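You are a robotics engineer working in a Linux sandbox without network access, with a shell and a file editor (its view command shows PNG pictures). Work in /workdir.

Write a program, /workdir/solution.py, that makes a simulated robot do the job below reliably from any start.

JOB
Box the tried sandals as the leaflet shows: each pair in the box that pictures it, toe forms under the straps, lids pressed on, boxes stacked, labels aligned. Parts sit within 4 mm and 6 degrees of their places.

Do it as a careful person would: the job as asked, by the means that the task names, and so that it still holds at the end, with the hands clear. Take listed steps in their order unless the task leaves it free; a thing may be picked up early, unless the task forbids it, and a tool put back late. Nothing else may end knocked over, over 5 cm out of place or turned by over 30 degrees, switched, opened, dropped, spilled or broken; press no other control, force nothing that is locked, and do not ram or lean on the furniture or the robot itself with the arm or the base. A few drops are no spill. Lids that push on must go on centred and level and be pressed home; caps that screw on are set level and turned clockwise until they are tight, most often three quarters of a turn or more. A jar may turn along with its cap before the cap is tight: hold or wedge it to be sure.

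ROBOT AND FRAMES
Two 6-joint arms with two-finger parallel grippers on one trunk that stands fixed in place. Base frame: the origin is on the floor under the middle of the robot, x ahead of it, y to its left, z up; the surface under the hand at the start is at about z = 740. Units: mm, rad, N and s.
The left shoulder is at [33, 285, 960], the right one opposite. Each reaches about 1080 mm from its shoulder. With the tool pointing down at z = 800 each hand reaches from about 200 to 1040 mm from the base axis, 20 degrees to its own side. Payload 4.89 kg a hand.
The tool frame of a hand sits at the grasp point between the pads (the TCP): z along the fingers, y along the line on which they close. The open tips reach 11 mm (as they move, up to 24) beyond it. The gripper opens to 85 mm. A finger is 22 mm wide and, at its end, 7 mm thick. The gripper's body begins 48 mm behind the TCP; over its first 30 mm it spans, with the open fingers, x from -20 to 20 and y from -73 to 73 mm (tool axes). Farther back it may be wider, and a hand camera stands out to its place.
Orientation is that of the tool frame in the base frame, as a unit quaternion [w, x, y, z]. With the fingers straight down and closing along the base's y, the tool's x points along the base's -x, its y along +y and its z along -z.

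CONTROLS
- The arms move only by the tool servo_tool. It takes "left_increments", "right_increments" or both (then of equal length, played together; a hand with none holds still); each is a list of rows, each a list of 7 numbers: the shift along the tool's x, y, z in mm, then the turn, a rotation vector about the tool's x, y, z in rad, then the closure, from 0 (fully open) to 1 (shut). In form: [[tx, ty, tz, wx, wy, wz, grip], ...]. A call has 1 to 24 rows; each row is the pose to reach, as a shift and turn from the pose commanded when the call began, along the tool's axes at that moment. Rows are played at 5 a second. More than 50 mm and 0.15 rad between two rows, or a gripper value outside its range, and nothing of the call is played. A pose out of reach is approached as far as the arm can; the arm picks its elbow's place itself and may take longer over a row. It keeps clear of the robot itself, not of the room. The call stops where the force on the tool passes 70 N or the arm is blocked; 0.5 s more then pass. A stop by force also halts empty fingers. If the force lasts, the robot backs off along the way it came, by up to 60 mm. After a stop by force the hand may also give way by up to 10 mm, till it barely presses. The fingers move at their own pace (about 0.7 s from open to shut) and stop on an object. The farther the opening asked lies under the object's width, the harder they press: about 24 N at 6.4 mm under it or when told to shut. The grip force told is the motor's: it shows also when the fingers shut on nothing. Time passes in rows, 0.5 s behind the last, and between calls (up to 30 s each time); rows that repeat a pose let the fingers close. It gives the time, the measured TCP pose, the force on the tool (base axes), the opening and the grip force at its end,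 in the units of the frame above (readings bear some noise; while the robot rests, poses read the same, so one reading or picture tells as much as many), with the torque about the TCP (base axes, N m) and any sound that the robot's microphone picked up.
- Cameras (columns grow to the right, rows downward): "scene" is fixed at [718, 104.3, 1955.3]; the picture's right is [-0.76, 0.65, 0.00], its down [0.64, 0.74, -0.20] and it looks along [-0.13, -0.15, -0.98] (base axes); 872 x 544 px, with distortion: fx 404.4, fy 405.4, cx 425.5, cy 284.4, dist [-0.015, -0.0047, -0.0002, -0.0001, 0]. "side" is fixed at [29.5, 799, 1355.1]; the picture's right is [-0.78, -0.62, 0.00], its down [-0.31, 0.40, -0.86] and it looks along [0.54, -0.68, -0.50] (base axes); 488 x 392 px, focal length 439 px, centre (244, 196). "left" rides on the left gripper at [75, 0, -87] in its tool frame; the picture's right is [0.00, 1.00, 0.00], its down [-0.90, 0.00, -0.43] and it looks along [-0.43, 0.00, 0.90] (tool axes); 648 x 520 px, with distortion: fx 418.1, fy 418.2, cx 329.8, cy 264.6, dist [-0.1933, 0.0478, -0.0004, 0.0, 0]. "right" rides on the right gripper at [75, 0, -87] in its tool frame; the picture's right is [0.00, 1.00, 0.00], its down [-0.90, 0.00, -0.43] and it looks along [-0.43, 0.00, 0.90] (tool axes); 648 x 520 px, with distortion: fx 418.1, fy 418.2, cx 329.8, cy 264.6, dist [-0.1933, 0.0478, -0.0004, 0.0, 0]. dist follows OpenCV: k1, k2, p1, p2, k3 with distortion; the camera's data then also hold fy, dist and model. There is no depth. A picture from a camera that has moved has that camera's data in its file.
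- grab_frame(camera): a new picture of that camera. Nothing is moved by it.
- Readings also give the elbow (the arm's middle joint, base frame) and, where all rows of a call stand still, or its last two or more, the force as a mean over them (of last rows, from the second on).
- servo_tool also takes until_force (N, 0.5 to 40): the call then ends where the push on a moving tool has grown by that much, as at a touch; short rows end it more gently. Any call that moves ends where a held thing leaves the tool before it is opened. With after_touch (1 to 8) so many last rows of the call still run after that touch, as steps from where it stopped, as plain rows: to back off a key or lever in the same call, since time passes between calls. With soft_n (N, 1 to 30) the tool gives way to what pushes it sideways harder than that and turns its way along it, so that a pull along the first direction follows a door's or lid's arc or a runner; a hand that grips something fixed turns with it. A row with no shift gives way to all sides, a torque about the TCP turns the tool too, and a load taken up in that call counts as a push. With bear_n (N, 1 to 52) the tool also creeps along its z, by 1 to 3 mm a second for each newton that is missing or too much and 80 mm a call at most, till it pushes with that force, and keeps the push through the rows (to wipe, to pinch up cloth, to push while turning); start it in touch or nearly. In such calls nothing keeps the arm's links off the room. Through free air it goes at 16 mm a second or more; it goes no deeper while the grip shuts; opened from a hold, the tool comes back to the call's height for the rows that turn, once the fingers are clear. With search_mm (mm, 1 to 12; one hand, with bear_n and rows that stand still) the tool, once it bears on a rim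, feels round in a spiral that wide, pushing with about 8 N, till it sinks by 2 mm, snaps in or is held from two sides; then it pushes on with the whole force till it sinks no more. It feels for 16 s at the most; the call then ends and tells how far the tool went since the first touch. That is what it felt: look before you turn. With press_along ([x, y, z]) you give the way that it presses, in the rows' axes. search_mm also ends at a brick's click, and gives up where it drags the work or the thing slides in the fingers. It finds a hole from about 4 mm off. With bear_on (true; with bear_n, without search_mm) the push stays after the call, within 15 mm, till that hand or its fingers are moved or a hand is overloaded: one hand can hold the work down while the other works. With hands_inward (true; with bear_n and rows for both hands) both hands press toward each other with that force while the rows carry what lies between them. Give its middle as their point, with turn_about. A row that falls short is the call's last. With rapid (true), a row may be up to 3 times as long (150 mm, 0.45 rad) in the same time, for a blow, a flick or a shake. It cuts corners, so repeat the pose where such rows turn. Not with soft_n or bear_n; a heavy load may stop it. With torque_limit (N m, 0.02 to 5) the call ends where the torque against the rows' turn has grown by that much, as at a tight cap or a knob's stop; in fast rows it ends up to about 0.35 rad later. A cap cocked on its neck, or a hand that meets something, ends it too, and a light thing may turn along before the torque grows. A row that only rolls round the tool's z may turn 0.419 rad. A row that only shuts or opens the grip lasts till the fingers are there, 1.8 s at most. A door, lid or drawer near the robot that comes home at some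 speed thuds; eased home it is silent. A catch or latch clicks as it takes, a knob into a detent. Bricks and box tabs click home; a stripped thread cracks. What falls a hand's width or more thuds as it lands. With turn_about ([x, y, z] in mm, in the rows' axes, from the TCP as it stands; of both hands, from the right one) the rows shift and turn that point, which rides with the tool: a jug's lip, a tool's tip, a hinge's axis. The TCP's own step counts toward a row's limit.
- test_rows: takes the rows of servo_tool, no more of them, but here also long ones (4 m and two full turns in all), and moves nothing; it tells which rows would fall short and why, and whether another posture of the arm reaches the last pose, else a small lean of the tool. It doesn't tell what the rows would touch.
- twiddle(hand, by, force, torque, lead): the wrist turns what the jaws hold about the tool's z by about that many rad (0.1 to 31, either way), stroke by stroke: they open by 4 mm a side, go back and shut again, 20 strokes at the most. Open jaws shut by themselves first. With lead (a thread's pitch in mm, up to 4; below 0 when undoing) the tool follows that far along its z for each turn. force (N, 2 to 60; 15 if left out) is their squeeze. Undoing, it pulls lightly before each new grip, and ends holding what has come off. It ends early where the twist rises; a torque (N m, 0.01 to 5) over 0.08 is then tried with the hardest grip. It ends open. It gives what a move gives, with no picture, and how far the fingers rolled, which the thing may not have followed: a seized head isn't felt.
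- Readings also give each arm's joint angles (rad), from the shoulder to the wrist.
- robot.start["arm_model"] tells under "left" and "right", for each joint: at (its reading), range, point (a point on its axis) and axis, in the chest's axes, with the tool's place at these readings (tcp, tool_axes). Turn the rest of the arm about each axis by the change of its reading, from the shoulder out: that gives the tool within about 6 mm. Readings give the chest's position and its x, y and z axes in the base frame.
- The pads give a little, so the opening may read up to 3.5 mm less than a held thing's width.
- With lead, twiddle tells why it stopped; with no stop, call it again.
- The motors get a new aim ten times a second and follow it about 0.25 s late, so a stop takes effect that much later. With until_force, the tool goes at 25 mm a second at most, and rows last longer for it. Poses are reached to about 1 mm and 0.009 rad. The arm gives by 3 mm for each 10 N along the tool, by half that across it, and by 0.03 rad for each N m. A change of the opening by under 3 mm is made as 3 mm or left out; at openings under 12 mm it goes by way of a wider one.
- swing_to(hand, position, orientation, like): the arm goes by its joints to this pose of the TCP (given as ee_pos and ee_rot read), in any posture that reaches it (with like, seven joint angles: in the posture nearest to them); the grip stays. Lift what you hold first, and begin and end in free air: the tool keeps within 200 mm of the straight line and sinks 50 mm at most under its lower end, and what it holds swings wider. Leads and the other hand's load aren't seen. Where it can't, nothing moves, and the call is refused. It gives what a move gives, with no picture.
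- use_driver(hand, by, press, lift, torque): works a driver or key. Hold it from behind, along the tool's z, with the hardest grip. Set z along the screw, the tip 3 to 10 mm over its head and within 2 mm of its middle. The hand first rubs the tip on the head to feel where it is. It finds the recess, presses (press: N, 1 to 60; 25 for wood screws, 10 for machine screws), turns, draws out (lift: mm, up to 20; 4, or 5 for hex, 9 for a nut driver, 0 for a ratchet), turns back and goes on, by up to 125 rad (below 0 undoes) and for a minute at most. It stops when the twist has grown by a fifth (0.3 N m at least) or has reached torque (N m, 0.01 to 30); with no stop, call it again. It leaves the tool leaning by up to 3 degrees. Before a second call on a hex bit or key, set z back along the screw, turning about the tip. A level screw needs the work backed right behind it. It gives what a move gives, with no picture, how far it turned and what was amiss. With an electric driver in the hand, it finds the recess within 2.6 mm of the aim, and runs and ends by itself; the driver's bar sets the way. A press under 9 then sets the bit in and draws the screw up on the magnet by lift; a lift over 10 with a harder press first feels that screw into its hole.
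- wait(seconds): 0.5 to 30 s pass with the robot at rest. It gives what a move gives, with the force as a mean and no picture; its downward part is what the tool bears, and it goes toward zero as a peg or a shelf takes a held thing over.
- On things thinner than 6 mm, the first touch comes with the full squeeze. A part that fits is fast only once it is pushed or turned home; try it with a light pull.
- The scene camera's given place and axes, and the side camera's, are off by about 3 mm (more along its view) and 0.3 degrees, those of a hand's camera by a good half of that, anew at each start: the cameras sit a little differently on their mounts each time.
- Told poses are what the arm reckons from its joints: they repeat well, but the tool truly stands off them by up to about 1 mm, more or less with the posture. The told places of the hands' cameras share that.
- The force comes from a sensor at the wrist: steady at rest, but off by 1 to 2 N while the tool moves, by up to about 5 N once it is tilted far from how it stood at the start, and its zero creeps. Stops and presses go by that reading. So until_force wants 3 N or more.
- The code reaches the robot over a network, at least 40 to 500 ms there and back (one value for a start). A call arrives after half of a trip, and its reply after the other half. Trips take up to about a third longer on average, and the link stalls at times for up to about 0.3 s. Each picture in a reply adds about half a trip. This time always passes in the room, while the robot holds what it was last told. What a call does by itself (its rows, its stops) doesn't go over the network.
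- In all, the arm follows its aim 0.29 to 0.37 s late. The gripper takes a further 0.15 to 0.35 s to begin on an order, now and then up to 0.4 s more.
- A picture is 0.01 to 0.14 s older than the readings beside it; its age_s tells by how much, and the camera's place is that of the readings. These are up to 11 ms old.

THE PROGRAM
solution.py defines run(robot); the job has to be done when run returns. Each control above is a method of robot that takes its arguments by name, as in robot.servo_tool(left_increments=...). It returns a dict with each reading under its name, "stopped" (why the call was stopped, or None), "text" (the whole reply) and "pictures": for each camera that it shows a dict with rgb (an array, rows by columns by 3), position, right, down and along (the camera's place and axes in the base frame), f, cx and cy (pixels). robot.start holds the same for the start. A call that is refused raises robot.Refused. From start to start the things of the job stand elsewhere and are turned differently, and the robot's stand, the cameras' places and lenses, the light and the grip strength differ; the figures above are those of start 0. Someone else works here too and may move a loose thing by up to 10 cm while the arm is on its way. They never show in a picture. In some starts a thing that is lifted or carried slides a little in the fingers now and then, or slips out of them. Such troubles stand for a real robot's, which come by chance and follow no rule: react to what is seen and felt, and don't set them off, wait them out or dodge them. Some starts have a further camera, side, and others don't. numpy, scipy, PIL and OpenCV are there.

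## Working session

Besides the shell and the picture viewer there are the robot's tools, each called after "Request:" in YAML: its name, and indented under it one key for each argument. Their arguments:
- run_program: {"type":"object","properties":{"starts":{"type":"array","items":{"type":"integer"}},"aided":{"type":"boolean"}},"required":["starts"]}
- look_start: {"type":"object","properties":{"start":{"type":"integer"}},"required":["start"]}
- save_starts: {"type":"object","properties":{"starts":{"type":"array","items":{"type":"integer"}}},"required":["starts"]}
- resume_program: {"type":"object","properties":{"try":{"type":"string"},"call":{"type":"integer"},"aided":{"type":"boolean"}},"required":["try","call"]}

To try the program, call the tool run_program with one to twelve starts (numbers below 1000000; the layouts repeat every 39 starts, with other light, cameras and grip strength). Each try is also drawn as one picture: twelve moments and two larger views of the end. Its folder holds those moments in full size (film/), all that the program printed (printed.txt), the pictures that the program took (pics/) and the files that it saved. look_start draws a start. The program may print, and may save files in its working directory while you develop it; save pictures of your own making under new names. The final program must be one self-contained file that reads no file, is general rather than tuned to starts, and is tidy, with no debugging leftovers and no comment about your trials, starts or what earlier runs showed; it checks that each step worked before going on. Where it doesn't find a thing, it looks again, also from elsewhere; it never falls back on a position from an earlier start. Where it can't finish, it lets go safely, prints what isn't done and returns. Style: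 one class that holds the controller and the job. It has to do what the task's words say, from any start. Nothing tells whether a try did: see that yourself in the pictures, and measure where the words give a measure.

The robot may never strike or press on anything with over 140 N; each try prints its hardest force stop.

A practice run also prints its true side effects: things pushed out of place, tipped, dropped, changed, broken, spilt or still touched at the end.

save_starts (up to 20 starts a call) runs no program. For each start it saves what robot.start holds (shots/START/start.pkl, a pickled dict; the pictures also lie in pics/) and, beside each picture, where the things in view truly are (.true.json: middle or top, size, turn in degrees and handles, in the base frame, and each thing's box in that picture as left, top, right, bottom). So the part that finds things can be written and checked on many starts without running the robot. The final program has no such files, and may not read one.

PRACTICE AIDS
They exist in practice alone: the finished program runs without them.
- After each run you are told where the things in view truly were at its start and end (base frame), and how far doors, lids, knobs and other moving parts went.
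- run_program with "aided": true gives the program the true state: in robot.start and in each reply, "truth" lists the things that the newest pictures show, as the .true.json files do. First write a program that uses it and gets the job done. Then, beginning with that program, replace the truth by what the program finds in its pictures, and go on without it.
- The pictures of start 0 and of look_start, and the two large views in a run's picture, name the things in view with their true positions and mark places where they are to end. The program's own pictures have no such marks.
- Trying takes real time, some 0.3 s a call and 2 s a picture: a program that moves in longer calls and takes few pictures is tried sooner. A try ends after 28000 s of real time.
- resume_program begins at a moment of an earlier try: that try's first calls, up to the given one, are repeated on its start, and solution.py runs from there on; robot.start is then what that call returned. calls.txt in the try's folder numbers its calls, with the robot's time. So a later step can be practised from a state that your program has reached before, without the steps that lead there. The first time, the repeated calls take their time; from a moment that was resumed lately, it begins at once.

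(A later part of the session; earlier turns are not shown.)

```bash
cd /workdir && ls && wc -l sol.py wrap.py && sed -n 1,450p sol.py
```

```text
ba.py
base.py
base2.py
cal.py
cam.py
collect.txt
dbg.py
dev0.py
ds.py
ed.py
exp1.py
leaf.py
lf.py
lf2.py
lf3.py
lg.sh
m1.py
m2.py
mont.py
per.py
pics
rp.py
runs
shots
sol.py
solution.py
start0
stats.py
summ.py
summ2.py
tmp
wrap.py
  891 sol.py
   71 wrap.py
  962 total
"""Boxes two pairs of sandals with their toe forms, closes the boxes and stacks them.

A pose is (x, y, z, yaw, pitch, roll) in mm and degrees, of the middle of a thing's underside.
A box's x points away from its label, a sandal's toward its toe, a lid's and a toe form's along their length.
"""
from types import SimpleNamespace

import cv2
import numpy as np
from scipy.interpolate import CubicSpline
from scipy.spatial.transform import Rotation

HANDS = ('left', 'right')
SIDE = {'left': 1, 'right': -1}
DOWN = np.diag([-1.0, 1.0, -1.0])
CAMERA = np.array([75.0, 0.0, -87.0])

BOARD = 749.0
BOX_FLOOR, BOX_HEIGHT, LID_SEAT, LID_HEIGHT = 4.0, 96.0, 70.0, 28.0
FORM_START, FORM_HOME, FORM_OUTWARD = -58.0, 24.0, 1.6
PUSH_OPENING, PUSH_LEAD = 14.0, 45.5
LEAN = 10.0

# How far a fit may stray from its guess, in each part of the pose.
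FREE = (15, 15, 12, 10, 10, 10)
LEVEL = (15, 15, 0.01, 10, 0.01, 0.01)


def vec(*values):
    return np.array(values, float)


def turn(yaw=0.0, pitch=0.0, roll=0.0):
    return Rotation.from_euler('ZYX', [yaw, pitch, roll], degrees=True).as_matrix()


def frame(point, axes):
    return np.append(point, Rotation.from_matrix(axes).as_euler('ZYX', degrees=True))


def world(pose, points):
    return np.asarray(points, float) @ turn(*pose[3:]).T + pose[:3]


def compose(parent, pose):
    return frame(world(parent, pose[:3]), turn(*parent[3:]) @ turn(*pose[3:]))


def relative(parent, pose):
    axes = turn(*parent[3:]).T
    return frame(axes @ (pose[:3] - parent[:3]), axes @ turn(*pose[3:]))


def facing(shape, pose, yaw):
    """The pose, turned by half where the shape looks the same that way and its x then lies nearer to the yaw."""
    flip = shape.period == 180 and abs(wrap(pose[3] - yaw)) > 90
    return compose(pose, vec(0, 0, 0, 180 * flip, 0, 0))


def tilt(pose):
    return np.degrees(np.arccos(min(turn(*pose[3:])[2, 2], 1)))


def apart(first, second):
    return np.linalg.norm(first[:2] - second[:2])


def wrap(angle, period=360.0):
    return (angle + period / 2) % period - period / 2


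def ramp(values, low, high):
    return np.clip((values - low) / (high - low), 0, 1)


def rectangle(length, width, z):
    return vec((1, 1, 1), (-1, 1, 1), (-1, -1, 1), (1, -1, 1)) * (length / 2, width / 2, z)


def oval(length, width, z):
    angles = np.linspace(0, 2 * np.pi, 48, endpoint=False)
    circle = np.column_stack([np.cos(angles), np.sin(angles), 0 * angles])
    return np.sign(circle) * np.abs(circle) ** 0.6 * (length / 2, width / 2, 0) + (0, 0, z)


def footbed(x):
    return np.interp(x, (-55, 20), (15.4, 11.7))


def on_footbed(x, y, yaw):
    """The pose of a toe form in its sandal's frame."""
    heel, toe = footbed(x - 25), footbed(x + 25)
    return vec(x, y, (heel + toe) / 2 + 0.4, yaw, np.degrees((heel - toe) / 50), 0)


def tip_length(opening):
    return np.sqrt(57.5 ** 2 - (opening / 2 - 5.5) ** 2) - 33


# Shares from 0 to 1, by log(red / green), log(blue / green) and log(green), all taken against the boxes' grey.
COLOURS = {
    'navy': lambda u, v, g: (np.maximum(ramp(v, 0.05, 0.12), ramp(-g, 0.9, 1.3) * ramp(v, -0.16, -0.08))
                             * ramp(u, -0.4, -0.25) * ramp(-u, -0.25, -0.15)),
    'grey': lambda u, v, g: ramp(-np.abs(u / 2 - v - 0.03), -0.2, -0.14) * ramp(g, -1.5, -1.1),
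    'beige': lambda u, v, g: ramp(u / 2 - v, 0.03, 0.06) * ramp(v - u / 2, -0.24, -0.16) * ramp(g, -1.1, -0.7),
    'sole': lambda u, v, g: ramp(u, 0.22, 0.32) * ramp(-v - u, -0.1, 0.05),
    'coral': lambda u, v, g: ramp(u, 0.35, 0.5) * ramp(u + v, 0.1, 0.3),
    'teal': lambda u, v, g: ramp(-u, 0.2, 0.35),
}


def colour(name, tone):
    return COLOURS[name](*np.moveaxis(tone, -1, 0))


def sandal_shape(strap, foot):
    """The shape of the left (foot 1) or right (foot -1) sandal of a pair, built round its stitch line."""
    knots = vec((-110.9, 6.0), (-83.5, 20.2), (-66.8, 21.5), (-14.9, 26.7), (2.4, 29.2), (36.6, 32.8), (69.6, 29.3),
                (85.0, 23.2), (110.9, -12.5), (94.3, -26.9), (52.9, -31.9), (44.9, -32.0), (29.0, -27.3),
                (-23.1, -16.0), (-49.5, -19.3), (-83.1, -19.7), (-91.1, -19.2), (-110.3, -7.5), (-110.9, 6.0))
    run = np.append(0, np.cumsum(np.linalg.norm(np.diff(knots, axis=0), axis=1)))
    spline = CubicSpline(run, knots * (1 if strap == 'coral' else 230 / 239), bc_type='periodic')
    marks = np.linspace(0, run[-1], 120, endpoint=False)

    def outline(margin):
        x, y = (spline(marks) + margin * spline(marks, 1)[:, ::-1] * (-1, 1)).T
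        return np.column_stack([x, y * foot, footbed(x)])

    if strap == 'coral':
        crown, grasp, width = rectangle(56, 40, 45) + (35, 0, 0), vec(35.5, 0, 49, 90 + 4 * foot, 0, 0), 70.3
    else:
        crown, grasp, width = oval(22, 22, 47) + (32, 0, 0), vec(31, 3 * foot, 49, 90, 0, 0), 46.5
    return SimpleNamespace(
        name=f"{strap} {'left' if foot > 0 else 'right'} sandal", foot=foot, period=360, proof=0.42,
        rough=('footbed', outline(4.5)), fine=('stitch', outline(0)), grasp=grasp, width=width - 7.5, squeeze=width - 15.5, opening=85,
        soft=width, play=(1, 6, 4, 3, 1.5, 5),
        layers=[('sole', 0.4, outline(-1), 0), ('sole', -0.3, outline(13), 2), (strap, 0.3, crown, 0)])


def squashed(shape, width):
    """The shape as it looks in the fingers, which shorten a soft thing."""
    if not shape.soft:
        return shape
    middle, scale = vec(shape.grasp[0], 0, 0), vec(width / shape.soft, 1, 1)
    rough, fine = ((cue, middle + (points - middle) * scale) for cue, points in (shape.rough, shape.fine))
    return SimpleNamespace(**{**vars(shape), 'rough': rough, 'fine': fine})


def plain_shape(name, cue, rings, **more):
    outline = (cue, np.vstack(rings))
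    return SimpleNamespace(name=name, period=180, rough=outline, fine=outline, **more)


# A shape's layers are (colour, weight, outline, stroke or 0 to fill); proof is the share of its outline a fit must find.
BOX = plain_shape('box', 'lining', [rectangle(295.4, 169.2, 82)], proof=0.6,
                  grasp=vec(0, -86, 78, 0, 0, 0), width=3, squeeze=0, opening=26, soft=None, play=(6, 3, 6, 2, 5, 5),
                  layers=[('navy', 0.3, rectangle(298, 172, 96), 1), ('grey', 0.5, rectangle(268, 146, 96), 3),
                          ('grey', -0.2, rectangle(298, 172, 96), 1)])
WALLS = plain_shape('box', 'outside', [rectangle(300, 174, 0), rectangle(300, 174, BOX_HEIGHT)])
FOOT = plain_shape('box', 'outside', [rectangle(300, 174, 0), rectangle(300, 174, LID_SEAT - 10)])
LID = plain_shape('lid', 'outside', [rectangle(306.4, 180.4, 0), rectangle(306.4, 180.4, LID_HEIGHT)], proof=0.65,
                  layers=[('navy', 0.3, rectangle(296, 170, 28), 0), ('navy', 0.4, rectangle(296, 170, 28), 2),
                          ('navy', -0.3, rectangle(326, 200, 28), 2)])
FORM = plain_shape('toe form', 'form',
                   [oval(70 - inset, 41.3 - inset, z) for inset, z in ((0, 2.5), (0, 7), (4.5, 14), (7.5, 17), (15, 18))],
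                   proof=0.6, grasp=vec(0, 0, 17.5, 90, 0, 0), width=68.3, squeeze=65, opening=83, soft=69, play=(0.3, 6, 3, 1, 0.5, 1),
                   layers=[('beige', 0.55, oval(60, 31, 13), 0), ('beige', -0.45, oval(86, 57, 13), 2)])


class Packer:
    """Controls the robot and does the job."""

    def __init__(self, robot):
        self.robot = robot
        self.state = robot.start
        self.aim = {hand: self.tool(hand) for hand in HANDS}
        self.opening = {hand: 85.3 for hand in HANDS}
        self.mount = {hand: np.zeros(6) for hand in HANDS}
        self.white = {hand: vec(0.04, -0.07, 5.0) for hand in HANDS}
        self.ceiling = BOARD + BOX_HEIGHT + 2
        self.overview = []
        self.settled = []
        self.load = None
        self.lid_source = None

    # Arms

    def tool(self, hand):
        w, x, y, z = self.state[hand + '_ee_rot']
        return vec(*self.state[hand + '_ee_pos']), Rotation.from_quat([x, y, z, w]).as_matrix()

    def force(self, hand):
        return vec(*self.state[hand + '_force'])

    @staticmethod
    def heading(hand, point):
        """The tool's yaw at which the wrist is in the middle of its range."""
        x, y = point[0] - 60, point[1] - 420 * SIDE[hand]
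        return np.degrees(np.arctan2(y, x) + SIDE[hand] * np.arcsin(133 / max(np.hypot(x, y), 140)))

    def reachable(self, hand, point, axes=DOWN):
        """The point, drawn toward the arm's base as far as the reach demands."""
        point = vec(*point)
        while True:
            x, y, z = point - 242 * axes[:, 2] - (60, 420 * SIDE[hand], 960)
            if np.hypot(np.sqrt(max(x * x + y * y - 133 ** 2, 100 ** 2)) - 100, z) < 800:
                return point
            point -= turn(self.heading(hand, point)) @ vec(4, 0, 0)

    def line(self, hand, start, goal, step=40.0, count=1):
        """Tool poses from start to goal, turning the way round that the wrist allows."""
        ends = [frame(point, axes @ DOWN) for point, axes in (start, goal)]
        for end in ends:
            end[3] = self.heading(hand, end) + wrap(end[3] - self.heading(hand, end))
        change = ends[1] - ends[0]
        count = int(np.ceil(max(count, np.linalg.norm(change[:3]) / step, np.linalg.norm(change[3:]) / 7.5)))
        poses = [ends[0] + change * k / count for k in range(1, count + 1)]
        return [(pose[:3], turn(*pose[3:]) @ DOWN) for pose in poses]

    def row(self, hand, shift, rotation):
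        axes = self.aim[hand][1]
        closure = np.clip(1 - self.opening[hand] / 85.3, 0, 1)
        return [float(value) for value in (*axes.T @ shift, *axes.T @ rotation, closure)]

    def servo(self, rows, **options):
        try:
            self.state = self.robot.servo_tool(**{hand + '_increments': rows[hand] for hand in rows}, **options)
        except self.robot.Refused as refusal:
            raise RuntimeError(f'a move was refused: {refusal}') from refusal
        for hand in rows:
            point, axes = self.tool(hand)
            force = self.force(hand)
            self.aim[hand] = point - vec(0.15, 0.15, 0.3) * force * (np.abs(force) > 3), axes
        if self.state['stopped'] and 'until_force' not in options:
            raise RuntimeError(self.state['stopped'])

    def play(self, paths, **options):
        """Follows a path with each hand named; tells whether a touch ended it early."""
        length = max(map(len, paths.values()))
        size = int(np.ceil(length / np.ceil(length / 24)))
        for first in range(0, length, size):
            parts = {hand: path[first:first + size] for hand, path in paths.items()}
            self.servo({hand: [self.row(hand, point - self.aim[hand][0],
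                                        Rotation.from_matrix(axes @ self.aim[hand][1].T).as_rotvec())
                               for point, axes in part] for hand, part in parts.items()}, **options)
            if self.state['stopped']:
                return True
        return False

    def move(self, goals, step=40.0, **options):
        count = max(len(self.line(hand, self.aim[hand], goal, step)) for hand, goal in goals.items())
        paths = {hand: self.line(hand, self.aim[hand], goal, step, count) for hand, goal in goals.items()}
        return self.play({hand: path + path[-1:] for hand, path in paths.items()}, **options)

    def travel(self, goals, hanging=25.0):
        """Goes up, across and down, so that what hangs under the tool passes over everything."""
        def lifted(hand, point, axes):
            height = self.ceiling + hanging + 18
            return (self.reachable(hand, (*point[:2], height), axes) if point[2] < height else point), axes

        routes = {hand: [self.aim[hand], lifted(hand, *self.aim[hand]), lifted(hand, *goal), goal] for hand, goal in goals.items()}
        step = 30.0 if self.load else 45.0
        paths = {hand: [] for hand in goals}
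        for leg in range(3):
            count = max(len(self.line(hand, *route[leg:leg + 2], step)) for hand, route in routes.items())
            for hand, route in routes.items():
                paths[hand] += self.line(hand, *route[leg:leg + 2], step, count)
        self.play({hand: path + path[-1:] * 3 for hand, path in paths.items()})

    def set_opening(self, hands, opening):
        for hand in hands:
            self.opening[hand] = opening
        self.play({hand: [self.aim[hand]] * 3 for hand in hands})

    def park(self, *hands):
        goals = {hand: (vec(330, 560 * SIDE[hand], 1080), DOWN) for hand in hands}
        goals = {hand: goal for hand, goal in goals.items() if np.linalg.norm(self.aim[hand][0] - goal[0]) > 10}
        if goals:
            self.travel(goals)

    # Pictures

    def picture(self, hand):
        """A hand camera's picture as logarithmic tones, with the fingers blanked out."""
        shot = self.robot.grab_frame(camera=hand)['pictures'][hand]
        left, _, right = np.linalg.svd(vec(shot['right'], shot['down'], shot['along']))
        red, green, blue = np.log(cv2.GaussianBlur(shot['rgb'].astype(np.float32), (0, 0), 0.7) + 4).transpose(2, 0, 1)
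        view = SimpleNamespace(hand=hand, origin=vec(*shot['position']), axes=left @ right,
                               focal=vec(shot['f'], shot.get('fy', shot['f'])), centre=vec(shot['cx'], shot['cy']),
                               lens=shot.get('dist', [0] * 5), tone=np.dstack([red - green, blue - green, green]))
        point, axes = self.tool(hand)
        gap, tip = self.state[hand + '_width'] / 2, tip_length(self.state[hand + '_width'])
        pad = (gap - 2, tip + 2), (gap + 9, tip + 2), (gap - 2, tip - 42), (gap + 14, tip - 42)
        link = (gap - 2, tip - 40), (gap + 22, tip - 40), (66, -66), (gap / 2, -66)
        hidden = np.zeros(green.shape, np.uint8)
        for side in (1, -1):
            for half, section in ((12, pad), (14, link)):
                corners = vec(*[(x, side * y, z) for x in (-half, half) for y, z in section])
                pixels = np.clip(self.project(view, point + corners @ axes.T), -3000, 3000)
                cv2.fillConvexPoly(hidden, cv2.convexHull(pixels.astype(np.int32)), 1)
        view.tone[hidden > 0] = np.nan
        return view

    def look_from(self, hand, camera, yaw):
        self.park(*(other for other in HANDS if other != hand))
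        axes = turn(yaw) @ DOWN
        point = camera - axes @ CAMERA
        point[2] = max(point[2], self.ceiling + 43)
        self.travel({hand: (self.reachable(hand, point), axes)})
        return self.picture(hand)

    def look_at(self, hand, point, distance, yaw):
        distance = max(distance, self.ceiling + 130 - point[2])
        return self.look_from(hand, point[:3] + turn(yaw) @ vec(-0.22, 0, 1) * distance, yaw)

    def rays(self, view, points):
        local = world(self.mount[view.hand], (points - view.origin) @ view.axes.T)
        return local[..., :2] / np.maximum(local[..., 2:], 1)

    def project(self, view, points):
        rays = self.rays(view, points)
        k1, k2, p1, p2, k3 = view.lens
        square = np.minimum((rays ** 2).sum(-1, keepdims=True), 2.0)
        bent = rays * (1 + square * (k1 + square * (k2 + square * k3)) + 2 * rays @ vec([p2], [p1])) + square * (p2, p1)
        return bent * view.focal + view.centre

    def sample(self, view, pixels):
        maps = pixels.reshape(len(pixels), -1, 2).astype(np.float32)
        tone = cv2.remap(view.tone, maps, None, cv2.INTER_LINEAR, borderValue=(np.nan,) * 3)
        return tone.reshape(*pixels.shape[:-1], 3) - self.white[view.hand]

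    @staticmethod
    def evidence(cue, tone):
        """Strength of a cue along profiles that run outward across an outline; 1 is just enough."""
        def at(shift):
            return tone[:, 4 + shift:tone.shape[1] - 4 + shift]

        lighter = (np.exp(at(1)[..., 2]) - np.exp(at(-1)[..., 2])) / 0.06
        if cue == 'outside':
            warmer = np.maximum((at(1) - at(-1)) @ vec(0.5, -1, 0) / 0.12, 0) ** 0.3
            return np.maximum(lighter, warmer) * colour('navy', at(-2)) * (1 - colour('navy', at(3)))
        if cue == 'lining':
            return -lighter * colour('navy', at(2)) * (1 - colour('navy', at(-3)))
        if cue == 'stitch':
            inner, middle, outer = (np.exp(at(shift) @ vec(0, 1, 1)) for shift in (-2, 0, 2))
            return (2 * middle / (inner + outer) - 1) / 0.06 * colour('sole', at(-4)) * colour('sole', (at(3) + at(4)) / 2)
        uncovered = 1 - np.maximum(colour('coral', at(4)), colour('teal', at(4)))
        if cue == 'footbed':
            return (at(-1) - at(1))[..., 0] / 0.05 * colour('sole', at(-3)) * (1 - colour('sole', at(4))) * uncovered
        step = (at(1) + at(2) - at(-1) - at(-2)) @ vec(0.25, -0.5, 0)
        warmth = at(-4) @ vec(0.5, -1, 0)
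        inside = ramp(warmth, 0.03, 0.06) * np.where(step > 0, ramp(-warmth, -0.32, -0.25), ramp(-warmth, -0.2, -0.15))
        return np.abs(step) / 0.035 * inside * (1 - colour('beige', at(4))) * uncovered

    def trace(self, view, cue, corners, pose, reach):
        """Points of an outline that a picture shows, their normals and pixels there, and how many were in view."""
        rays = self.rays(view, world(pose, corners)).astype(np.float32)
        order = cv2.convexHull(rays, returnPoints=False)[:, 0] if cue in ('outside', 'form') else np.arange(len(rays))
        sense = np.sign(cv2.contourArea(rays[order], oriented=True))
        order = np.append(order, order[0])
        run = np.append(0, np.cumsum(np.linalg.norm(np.diff(rays[order], axis=0), axis=1)))
        marks = np.linspace(0, run[-1], int(np.clip(run[-1] / 0.012, 50, 900)), endpoint=False)
        points, ahead = (np.column_stack([np.interp(marks + lead, run, axis) for axis in corners[order].T]) for lead in (0, 0.001))
        pixels = self.project(view, world(pose, points))
        along = self.project(view, world(pose, ahead)) - pixels
        along /= np.linalg.norm(along, axis=1, keepdims=True) + 1e-9
        normals = along[:, ::-1] * (sense, -sense)
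        offsets = np.arange(-reach - 5, reach + 6)
        grid = (pixels[:, None, None] + offsets[:, None, None] * normals[:, None, None]
                + np.arange(-3, 4)[:, None] * along[:, None, None])
        strength = self.evidence(cue, self.sample(view, grid).mean(2))
        in_view = np.isfinite(strength[:, reach + 1]).sum()
        strength = np.nan_to_num(strength)
        inner = strength[:, 1:-1]
        peaks = np.where((inner > 1) & (inner >= strength[:, :-2]) & (inner >= strength[:, 2:]), inner, 0)
        best = 1 + np.argmax(np.sqrt(peaks) / (1 + (offsets[5:-5] / reach) ** 2), axis=1)
        before, peak, after = (strength[np.arange(len(best)), best + k] for k in (-1, 0, 1))
        shift = best - reach - 1 + (after - before) / np.maximum(4 * peak - 2 * before - 2 * after, 1e-6)
        found = peaks.any(1)
        return points[found], normals[found], (pixels + shift[:, None] * normals)[found], in_view

    def fit(self, shape, guess, views, slack, calibrate=False):
        """The pose that lays a shape's outline on the pictures, and the least share of it that one of them bears out."""
        hand = views[0].hand
        start = np.append(np.zeros(6), self.mount[hand] if calibrate else [])
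        stiffness = np.diag(1 / vec(*slack, 2, 2, 2, 0.25, 0.25, 0.25)[:len(start)] ** 2)

        def errors(values):
            if calibrate:
                self.mount[hand] = values[6:]
            pose = compose(guess, values[:6])
            return [((self.project(view, world(pose, points)) - seen) * normals).sum(1)
                    for view, points, normals, seen, _ in matches]

        values = start
        for reach in (20, 14, 9, 6, 4, 3, 3):
            outline = shape.rough if reach > 5 else shape.fine
            matches = [(view, *self.trace(view, *outline, compose(guess, values[:6]), reach)) for view in views]
            for scale in (reach / 3, reach / 6):
                error, *nudged = (np.concatenate(errors(values + 0.01 * unit)) for unit in np.eye(len(values) + 1)[:, 1:])
                slopes = (np.array(nudged) - error) / 0.01
                weighted = slopes * 0.25 / (1 + (error / scale) ** 2)
                values = values - np.linalg.solve(weighted @ slopes.T + stiffness, weighted @ error + stiffness @ (values - start))
        shares = [np.sum(np.abs(error) < 1.2) / max(match[-1], 30) for error, match in zip(errors(values), matches)]
        return compose(guess, values[:6]), min(shares)

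    def measure(self, shape, guess, views, floor, rigour=1.0):
        """The pose of a thing near a guess, made exact where it lies level on the floor given; None if it isn't there."""
        free, free_proof = self.fit(shape, guess, views, FREE)
        pose, proof = max((self.fit(shape, vec(*start[:2], floor, start[3], 0, 0), views, LEVEL) for start in (guess, free)),
                          key=lambda result: result[1])
        doubt = 1 if shape is not FORM else 0.85 if floor < BOARD + 10 else 0.6
        if (tilt(free) > 2 or abs(free[2] - floor) > 3.5) and proof < doubt * free_proof:
            pose = free
        return pose if max(proof, free_proof) > rigour * shape.proof else None

    def search(self, shape, views, centre, radius):
        """Level poses round a centre, at its height, where the pictures show a shape's colours; the best first."""
        cell = 3.0
        span = np.arange(-radius - 165, radius + 166, cell)
        ground = np.stack([*np.meshgrid(centre[0] + span, centre[1] + span), np.full((len(span),) * 2, centre[2])], -1)
        charts = []
        for name, _, corners, _ in shape.layers:
            points = ground + (0, 0, corners[:, 2].mean())
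            total, weights = 0, 1e-4
            for view in views:
                share = colour(name, self.sample(view, self.project(view, points)))
                steep = ((view.origin[2] - points[..., 2]) / np.linalg.norm(view.origin - points, axis=-1)) ** 8
                total, weights = total + np.nan_to_num(2 * share - 1) * steep, weights + np.isfinite(share) * steep
            charts.append((total / weights).astype(np.float32))
        best, best_yaw = np.full(ground.shape[:2], -1.0), np.zeros(ground.shape[:2])
        for yaw in range(0, shape.period, 10 if shape is FORM else 5):
            score = 0
            for chart, (_, weight, corners, stroke) in zip(charts, shape.layers):
                half = int(np.linalg.norm(corners[:, :2], axis=1).max() / cell) + 3
                stencil = np.zeros((2 * half + 1,) * 2, np.float32)
                drawn = [np.round(((corners @ turn(yaw).T)[:, :2] / cell + half) * 16).astype(np.int32)]
                if stroke:
                    cv2.polylines(stencil, drawn, True, 1, stroke, shift=4)
                else:
                    cv2.fillPoly(stencil, drawn, 1, shift=4)
                score = score + weight * cv2.filter2D(chart, -1, stencil / stencil.sum(), borderType=cv2.BORDER_CONSTANT)
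            best_yaw[score > best] = yaw
            best = np.maximum(best, score)
        best[np.abs(ground - centre[:3]).max(-1) > radius] = -1
        poses, enough = [], max(0.4, 0.7 * best.max() if shape is not BOX else 0)
        while len(poses) < 6 and best.max() > enough:
            spot = np.unravel_index(best.argmax(), best.shape)
            poses.append(vec(*ground[spot], best_yaw[spot], 0, 0))
            best[np.linalg.norm(ground - ground[spot], axis=-1) < 0.9 * np.ptp(shape.fine[1][:, 1])] = -1
```

```bash
cd /workdir && sed -n 450,900p sol.py
```

```text
            best[np.linalg.norm(ground - ground[spot], axis=-1) < 0.9 * np.ptp(shape.fine[1][:, 1])] = -1
        return poses

    # Finding things

    def survey(self):
        self.overview = []
        for x, pitch in ((330, 0), (560, 0), (760, -6)):
            self.travel({hand: (vec(x, 250 * SIDE[hand], 1110), turn(0, pitch) @ DOWN) for hand in HANDS})
            self.overview += [self.picture(hand) for hand in HANDS]

    @staticmethod
    def nearer_hand(pose):
        return 'left' if pose[1] > 0 else 'right'

    def grasp_for(self, hand, shape, pose):
        """The tool's pose in a thing's frame, the other way round where the wrist demands it."""
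        grasp = shape.grasp.copy()
        if shape is BOX:
            grasp[1] *= np.sign(-SIDE[hand] * np.cos(np.radians(pose[3])))
        tool = compose(pose, grasp)
        if abs(wrap(tool[3] - self.heading(hand, tool))) > (165 if shape.period == 360 else 90):
            grasp[3] += 180
        return grasp

    def inspect(self, hand, shape, guess):
        """Looks at a thing from close by, and follows it if it lies elsewhere; gives its pose, or None, and the picture."""
        for _ in range(3):
            if shape in (BOX, LID):
                yaw = guess[3] + 90 + 180 * round((self.heading(hand, guess) - guess[3] - 90) / 180)
                view = self.look_at(hand, world(guess, (0, 0, BOX_HEIGHT if shape is BOX else LID_HEIGHT)), 275, yaw)
            else:
                view = self.look_at(hand, guess, 250, guess[3] + self.grasp_for(hand, shape, guess)[3])
            pose = self.measure(shape, guess, [view], guess[2])
            if pose is None:
                poses = (self.measure(shape, start, [view], guess[2]) for start in self.search(shape, [view], guess, 130))
                pose = next((pose for pose in poses if pose is not None and not self.is_settled(shape, pose)), None)
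            if pose is None:
                break
            moved, guess = apart(pose, guess), facing(shape, pose, guess[3])
            if moved < 20:
                return guess, view
        return None, view

    def is_settled(self, shape, pose):
        return any(kind is shape and apart(pose, place) < 35 for kind, place in self.settled)

    def forget(self, shape, pose):
        """Blanks a thing out of the overview."""
        for view in self.overview:
            pixels = np.clip(self.project(view, world(pose, shape.rough[1])), -3000, 3000)
            cv2.fillConvexPoly(view.tone, cv2.convexHull(pixels.astype(np.int32)), (np.nan,) * 3)

    def candidates(self, shape, guess, near, radius):
        """Places to look for a thing: where it should be, where the overview shows one, and so again after a new survey."""
        if guess is not None:
            yield guess
        for fresh in (False, True):
            if fresh:
                self.survey()
            for level in (BOARD, self.ceiling - BOX_HEIGHT - 2, self.ceiling - 20)[:1 + 2 * fresh]:
                poses = self.search(shape, self.overview, vec(*near[:2], level), radius)
                yield from sorted((pose for pose in poses if not self.is_settled(shape, pose)), key=lambda pose: apart(pose, near))

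    def find(self, shape, guess, near, hand=None, radius=700):
        """Gives the hand that saw a thing, its pose and the picture."""
        for place in self.candidates(shape, guess, near, radius):
            looker = hand if hand and apart(place, near) < 150 else self.nearer_hand(place)
            pose, view = self.inspect(looker, shape, place)
            if pose is not None:
                self.forget(shape, pose)
                return looker, facing(shape, pose, (near if guess is None else guess)[3]), view
        raise LookupError(f'no {shape.name} was found')

    def refresh(self, hand, thing):
        """Measures a box or a boxed sandal anew with this hand's camera."""
        thing.pose = self.find(thing.shape, thing.pose, thing.pose, hand, 130)[1]
        return thing.pose

    def footing(self, hand, box):
        """Measures a closed box on the board by the foot of its walls, as seen from one of its ends."""
        first = 0 if box.pose[0] > 480 else 180
        for half_turn in (first, 180 - first):
            end = box.pose + (0, 0, 0, half_turn, 0, 0)
            view = self.look_from(hand, world(end, (-265, 0, 330)), end[3])
            pose, proof = self.fit(FOOT, box.pose, [view], LEVEL)
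            if proof > 0.15:
                box.pose = pose
                return pose
        raise LookupError('the lower box was not found')

    def read_label(self, box):
        """Turns a box's frame to have the label at its back; tells how much more coral than teal the label shows."""
        hand = self.nearer_hand(box.pose)
        face = np.stack(np.meshgrid([-150], np.arange(-55, 56), np.arange(15, 70)), -1)[:, 0]
        for half_turn in (0, 180):
            pose = box.pose + (0, 0, 0, half_turn, 0, 0)
            camera = world(pose, (-235, 0, 260)) + (0, 70 * SIDE[hand], 0)
            view = self.look_from(hand, camera, pose[3])
            tone = self.sample(view, self.project(view, world(pose, face)))
            if np.nanmean(colour('navy', tone)) < 0.5:
                box.pose = pose
                return np.nanmean(colour('coral', tone) - colour('teal', tone))
        raise LookupError('no label was found on a box')

    def calibrate(self, hand, box):
        """Learns the camera's colour cast and how it sits on the hand, from views of the empty box."""
        views = []
        box.pose = vec(*box.pose[:2], BOARD, box.pose[3], 0, 0)
        for distance, yaw in ((280, 90), (330, 0), (280, -90), (190, -90)):
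            views.append(self.look_at(hand, world(box.pose, (0, 0, BOX_HEIGHT)), distance, box.pose[3] + yaw))
            box.pose, proof = self.fit(BOX, box.pose, views, LEVEL)
        floor = np.stack(np.meshgrid(np.arange(-100, 100, 4), np.arange(-50, 50, 4), [BOX_FLOOR]), -1)[:, :, 0]
        self.white[hand] += np.nanmedian(self.sample(views[0], self.project(views[0], world(box.pose, floor))), (0, 1))
        box.pose, proof = self.fit(BOX, box.pose, views, LEVEL, calibrate=True)
        if proof < 0.6:
            raise RuntimeError('the views of the box do not agree')

    def find_boxes(self):
        self.survey()
        boxes = []
        for guess in self.search(BOX, self.overview, vec(600, 0, BOARD), 620)[:2]:
            guess[3] = wrap(guess[3], 180)
            boxes.append(SimpleNamespace(shape=BOX, pose=guess))
            self.refresh(self.nearer_hand(guess), boxes[-1])
        if len(boxes) < 2:
            raise LookupError('two boxes were not found')
        lagoon, coral = sorted(boxes, key=self.read_label)
        for hand in HANDS:
            self.calibrate(hand, coral)
        return coral, lagoon

    # Handling with one hand

    @staticmethod
    def tool_at(pose, rise=0.0):
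        return pose[:3] + (0, 0, rise), turn(*pose[3:]) @ DOWN

    def held_pose(self, hand, grasp):
        point, axes = self.tool(hand)
        return compose(frame(point, axes @ DOWN), relative(grasp, np.zeros(6)))

    def holding(self):
        width = self.state[self.load.hand + '_width']
        return abs(width - self.load.shape.width) < 7 and width > self.opening[self.load.hand] + 1.2

    def pick(self, hand, shape, pose, view):
        """Takes a thing after a last look from just above it."""
        self.opening[hand] = shape.opening
        grasp = self.grasp_for(hand, shape, pose)
        above = compose(pose, grasp)
        self.travel({hand: self.tool_at(vec(*above[:4], 0, 0), 55)})
        pose = self.measure(shape, pose, [view, self.picture(hand)], pose[2], 0.5)
        if pose is None:
            raise RuntimeError(f'the {shape.name} has moved')
        tool = compose(pose, grasp)
        self.move({hand: self.tool_at(compose(tool, vec(0, 0, 45, 0, 0, 0)))})
        self.move({hand: self.tool_at(tool)}, step=5, until_force=6)
        if np.linalg.norm(self.tool(hand)[0] - tool[:3]) > 4:
            raise RuntimeError(f'something is in the way to the {shape.name}')
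        self.set_opening([hand], shape.squeeze)
        point, axes = self.tool(hand)
        self.load = SimpleNamespace(hand=hand, shape=shape, source=tool, bias=np.zeros(6),
                                    grasp=relative(pose, frame(point, axes @ DOWN)))
        self.load.bias = self.load_offset()

    def load_offset(self):
        """How far off its expected pose the held thing appears in a picture; nought where it can't be made out."""
        load = self.load
        if not self.holding():
            raise RuntimeError(f'the {load.shape.name} is not in the fingers')
        view = self.picture(load.hand)
        expected = compose(self.held_pose(load.hand, load.grasp), load.bias)
        pose, proof = self.fit(squashed(load.shape, self.state[load.hand + '_width']), expected, [view], load.shape.play)
        return relative(expected, pose) * (proof > load.shape.proof)

    def check_load(self):
        """Makes up for a slide of the held thing in the fingers."""
        slide = self.load_offset()
        if max(np.linalg.norm(slide[:3]), np.linalg.norm(slide[3:])) > 2.5:
            self.load.grasp = relative(slide, self.load.grasp)

    def set_down(self, goal):
        """Carries the held thing to a goal, correcting for how it sits at each stage, and lets go of it there."""
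        load, hand = self.load, self.load.hand
        if load.shape is FORM and abs(wrap(load.grasp[3] - 90)) > 90:
            goal = compose(goal, vec(0, 0, 0, 180, 0, 0))
        hanging = load.grasp[2] + 8
        hover = self.ceiling + 22 - goal[2]
        self.travel({hand: self.tool_at(compose(goal, load.grasp), hover)}, hanging)
        for _ in range(3):
            self.check_load()
            self.move({hand: self.tool_at(compose(goal, load.grasp), hover)})
            if not self.move({hand: self.tool_at(compose(goal, load.grasp), 9)}, step=5, until_force=5):
                break
            self.move({hand: (self.aim[hand][0] + (0, 0, goal[2] + hover - self.held_pose(hand, load.grasp)[2]), self.aim[hand][1])})
        else:
            raise RuntimeError(f'something is in the way of the {load.shape.name}')
        self.check_load()
        self.move({hand: self.tool_at(compose(goal, load.grasp), 5)}, step=3, until_force=6)
        self.move({hand: self.tool_at(compose(goal, load.grasp), -0.3)}, step=2, until_force=5)
        self.release()

    def release(self):
        load, self.load = self.load, None
        self.set_opening([load.hand], min(load.shape.width + 18, load.shape.opening))

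    def recover(self):
        """Puts back what is still held and lifts the hands clear; tells where a lost thing was last held."""
        lost = None
        if self.load:
            hand = self.load.hand
            lost = self.held_pose(hand, self.load.grasp)
            if self.holding():
                lost = compose(self.load.source, relative(self.load.grasp, np.zeros(6)))
                self.travel({hand: self.tool_at(self.load.source, 25)}, self.load.grasp[2] + 8)
                self.move({hand: self.tool_at(self.load.source)}, step=4, until_force=5)
            self.release()
        for hand in HANDS:
            self.travel({hand: (self.reachable(hand, (*self.aim[hand][0][:2], max(self.aim[hand][0][2], self.ceiling + 45))),
                                self.aim[hand][1])})
        return lost

    def install(self, shape, target, near, limits, guess=None):
        """Brings a thing to the goal that target(hand) measures, and takes it again until it is seen to lie there."""
        hand = None
        for attempt in range(8):
            try:
                hand, pose, view = self.find(shape, guess, near, hand)
                guess, goal = pose, target(hand)
                error = relative(goal, pose)
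                error[3] = wrap(error[3], 180 if shape is FORM else 360)
                if np.linalg.norm(error[[0, 1, 3]] / limits) < 1 + attempt / 7 and abs(error[2]) < 3 and tilt(error) < 5:
                    return hand, pose
                self.pick(hand, shape, pose, view)
                self.set_down(goal)
                guess = goal
            except RuntimeError:
                lost = self.recover()
                if lost is not None:
                    guess = vec(*lost[:2], near[2] if apart(lost, near) < 90 else BOARD, lost[3], 0, 0)
        raise RuntimeError(f'the {shape.name} could not be put in its place')

    # Toe forms

    def form_in_sandal(self, hand, sandal, guess):
        """Looks under the straps from the heel; gives the form's pose in the sandal's frame."""
        self.opening[hand] = 85.3
        view = self.look_from(hand, world(sandal.pose, (-115, 0, 200)), sandal.pose[3])
        pose, proof = self.fit(sandal.shape, sandal.pose, [view], LEVEL)
        if proof < 0.25:
            raise RuntimeError(f'the {sandal.shape.name} has moved')
        sandal.pose = pose
        form, proof = self.fit(FORM, compose(pose, on_footbed(*guess[:2], guess[3])), [view], (6, 4, 0.05, 4, 0.1, 0.1))
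        if proof < 0.15:
            raise RuntimeError('the toe form is not on the footbed')
        form = relative(pose, form)
        form[3] = wrap(form[3], 180)
        return form

    def push(self, hand, sandal, start, stop):
        """Pushes a form between two places with two fingertips, which lean away from the box's wall."""
        axes = turn(*sandal.pose[3:]) @ turn(0, 0, LEAN) @ turn(90 - 90 * sandal.shape.foot) @ DOWN

        def tool(x, y, rise=0.0):
            tips = world(sandal.pose, (x - PUSH_LEAD, y, footbed(x - PUSH_LEAD - 11) + 3.5))
            return tips - (tip_length(PUSH_OPENING) + rise) * axes[:, 2], axes

        self.opening[hand] = PUSH_OPENING
        behind = start[0] - 7
        self.travel({hand: tool(behind, start[1], 85)})
        if self.move({hand: tool(behind, start[1])}, step=5, until_force=4):
            raise RuntimeError('something is in the way behind the toe form')
        marks = np.linspace(behind, stop[0], int((stop[0] - behind) / 3) + 2)
        path = [tool(x, np.interp(x, (start[0], stop[0]), (start[1], stop[1]))) for x in marks]
        self.play({hand: path + path[-1:] * 2 + [tool(stop[0] - 3, stop[1]), tool(stop[0] - 7, stop[1], 2)]})
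        self.move({hand: tool(stop[0] - 7, stop[1], 85)}, step=25)

    def slide_form(self, hand, sandal, form):
        """Pushes a form from the heel under the straps, in stages with a look after each."""
        line = FORM_OUTWARD * sandal.shape.foot
        for _ in range(7):
            form = self.form_in_sandal(hand, sandal, form)
            if form[0] > FORM_HOME - 1.2:
                return form
            x = FORM_HOME if form[0] > FORM_HOME - 12 else min(form[0] + 42, FORM_HOME - 7)
            y = form[1] + np.clip(line - form[1], -0.1 * (x - form[0]), 0.1 * (x - form[0]))
            rear = 35 * np.sin(np.radians(form[3]))
            self.push(hand, sandal, (form[0], form[1] - rear), (x, y))
            form = vec(x, y, *form[2:])
        return form

    def insert_form(self, sandal):
        place = on_footbed(FORM_START, FORM_OUTWARD * sandal.shape.foot, 0) * (1, 1, 1, 1, 0, 1)
        hand, pose = self.install(FORM, lambda hand: compose(self.refresh(hand, sandal), place), compose(sandal.pose, place), (7, 2.4, 4))
        form = self.slide_form(hand, sandal, relative(sandal.pose, pose))
        self.settled.append((FORM, compose(sandal.pose, form)))

    # Lids

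    @staticmethod
    def lid_ends(lid, half, rise=0.0):
        """Tool poses at the ends of a lid whose x points to the left hand, cameras outward, leaning for reach."""
        return {hand: (world(lid, (SIDE[hand] * half, 0, 27)) + (0, 0, rise),
                       turn(*lid[3:]) @ turn(0, 0, -LEAN) @ turn(90 + 90 * SIDE[hand]) @ DOWN) for hand in HANDS}

    def between_hands(self):
        left, right = (self.tool(hand)[0] for hand in HANDS)
        x, y, z = left - right
        return vec(*(left + right) / 2 - (0, 0, 27), np.degrees(np.arctan2(y, x)), -np.degrees(np.arctan2(z, np.hypot(x, y))), 0)

    def carry(self, shift=(0, 0, 0), angle=0.0, count=10):
        """Moves the lid that both hands press between them."""
        middle = (self.tool('left')[0] - self.tool('right')[0]) / 2
        shares = [*np.arange(1, count + 1) / count, 1, 1]
        self.servo({hand: [self.row(hand, vec(*shift) * share, vec(0, 0, np.radians(angle) * share)) for share in shares] for hand in HANDS},
                   hands_inward=True, bear_n=12, turn_about=[float(value) for value in self.aim['right'][1].T @ middle])
        if not 322 < np.linalg.norm(self.tool('left')[0] - self.tool('right')[0]) < 334:
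            raise RuntimeError('the lid is not between the hands')

    def carry_to(self, point, yaw):
        start = self.between_hands()
        stages = int(np.ceil(max(np.linalg.norm(point - start[:3]) / 130, abs(wrap(yaw - start[3])) / 15.5, 0.1)))
        for left in range(stages, 0, -1):
            now = self.between_hands()
            self.carry((point - now[:3]) / left, wrap(yaw - now[3]) / left, 12)

    def take_lid(self, lid):
        for hand in HANDS:
            self.opening[hand] = 68.0
        self.travel(self.lid_ends(lid, 173, 60))
        for hand in HANDS:
            seen, proof = self.fit(LID, lid, [self.picture(hand)], LEVEL)
            if proof < 0.3 or apart(seen, lid) > 6:
                raise RuntimeError('the lid has moved')
        if self.move(self.lid_ends(lid, 173), step=5, until_force=6):
            raise RuntimeError('something is in the way to the lid')
        self.carry(count=8)

    def drop_lid(self):
        self.move(self.lid_ends(self.between_hands(), 174), step=4)
        self.move(self.lid_ends(self.between_hands(), 174, 45))

    def fit_lid(self, box):
        """Carries the held lid over the box, lines up their corners and lowers it."""
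        start = self.between_hands()
        hover = box.pose[2] + BOX_HEIGHT + 20
        yaw = start[3] + wrap(box.pose[3] - start[3] - 45, 180) + 45
        self.carry_to(start[:3] + (0, 0, 45 if start[2] < hover - 60 else 0), start[3])
        self.carry_to(vec(start[0], start[1] / 2 if start[2] < hover - 60 else start[1], hover), start[3])
        self.carry_to(vec(*box.pose[:2] - (30, 0), hover), start[3])
        self.carry_to(vec(*box.pose[:2] - (30, 0), hover), yaw)
        self.carry_to(vec(*box.pose[:2], hover - 8), yaw)
        for _ in range(5):
            views = [self.picture(hand) for hand in HANDS]
            lid, lid_proof = self.fit(LID, self.between_hands(), views, (0.7, 5, 3, 2, 1, 2))
            walls, walls_proof = self.fit(WALLS, box.pose, views, (3, 3, 0.5, 1, 0.1, 0.1))
            shift, angle = walls[:2] - lid[:2], wrap(walls[3] - lid[3], 180)
            if np.linalg.norm(shift) + 2.7 * abs(angle) < 0.7:
                break
            self.carry((*shift, 0), angle, 3)
        self.carry((0, 0, box.pose[2] + LID_SEAT - 2 - lid[2]), count=16)

    def press_lid(self, hand, lid):
        self.opening[hand] = 0
        top = world(lid, (0, 0, LID_HEIGHT + tip_length(0)))
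        axes = turn(self.heading(hand, top)) @ DOWN
        self.travel({hand: (top + (0, 0, 12), axes)})
        self.move({hand: (top - (0, 0, 4), axes)}, step=3, until_force=4)
        self.servo({hand: [self.row(hand, np.zeros(3), np.zeros(3))] * 12}, bear_n=52)
        pressed = self.force(hand)[2]
        self.servo({hand: [self.row(hand, vec(0, 0, rise), np.zeros(3)) for rise in range(3, 40, 3)]})
        if pressed < 46:
            raise RuntimeError('the lid was not pressed hard enough')

    def lid_on(self, hand, box):
        """The pose of the lid that lies on a box, however well; None if there is none."""
        seat = box.pose + (0, 0, LID_SEAT, 0, 0, 0)
        view = self.look_at(hand, seat + (0, 0, LID_HEIGHT, 0, 0, 0), 275, box.pose[3] - 90 * SIDE[hand])
        starts = (seat + (0, 0, rise, 0, 0, 0) for rise in (0, 13, 26))
        lid, proof = max((self.fit(LID, start, [view], FREE) for start in starts), key=lambda result: result[1])
        return lid if proof > 0.3 else None

    def close(self, box):
        """Sets a lid on a box, presses it home and sees that it sits."""
        hand, lid, pressed = self.nearer_hand(box.pose), None, False
        for _ in range(8):
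            try:
                if lid is None:
                    _, lid, _ = self.find(LID, None, box.pose)
                    lid = facing(LID, lid, 90)
                    self.refresh(hand, box)
                error = relative(box.pose, lid)
                if np.hypot(*error[:2]) > 8 or error[2] > LID_SEAT + 3.5 or tilt(lid) > 1.5:
                    pressed = False
                    self.take_lid(lid)
                    self.fit_lid(box)
                    self.drop_lid()
                elif pressed:
                    self.settled.append((LID, lid))
                    return
                else:
                    self.press_lid(hand, lid)
                    pressed = True
            except RuntimeError:
                self.recover()
            lid = self.lid_on(hand, box)
            lid = None if lid is None else facing(LID, lid, 180)
        raise RuntimeError('the lid could not be put on')

    # The job

    def pack_pair(self, box, strap):
        box.sandals = []
        for foot in (1, -1):
            shape, place = sandal_shape(strap, foot), vec(0, 43 * foot, BOX_FLOOR, 90 - 90 * foot, 0, 0)
            _, pose = self.install(shape, lambda hand: compose(self.refresh(hand, box), place), compose(box.pose, place), (2, 1.6, 1.5))
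            box.sandals.append(SimpleNamespace(shape=shape, pose=pose))

    def insert_forms(self, box):
        for sandal in box.sandals:
            self.insert_form(sandal)

    def stack(self, upper, lower):
        top = vec(0, 0, LID_SEAT + LID_HEIGHT, 0, 0, 0)
        _, upper.pose = self.install(BOX, lambda hand: self.footing(hand, lower) + top, lower.pose + top, (1.6, 1.6, 1), upper.pose)
        self.ceiling += top[2]

    def work(self):
        coral, lagoon = self.find_boxes()
        self.pack_pair(coral, 'coral')
        self.insert_forms(coral)
        self.close(coral)
        self.stack(lagoon, coral)
        self.pack_pair(lagoon, 'teal')
        self.insert_forms(lagoon)
        self.close(lagoon)
        self.park(*HANDS)


def run(robot):
    Packer(robot).work()
```

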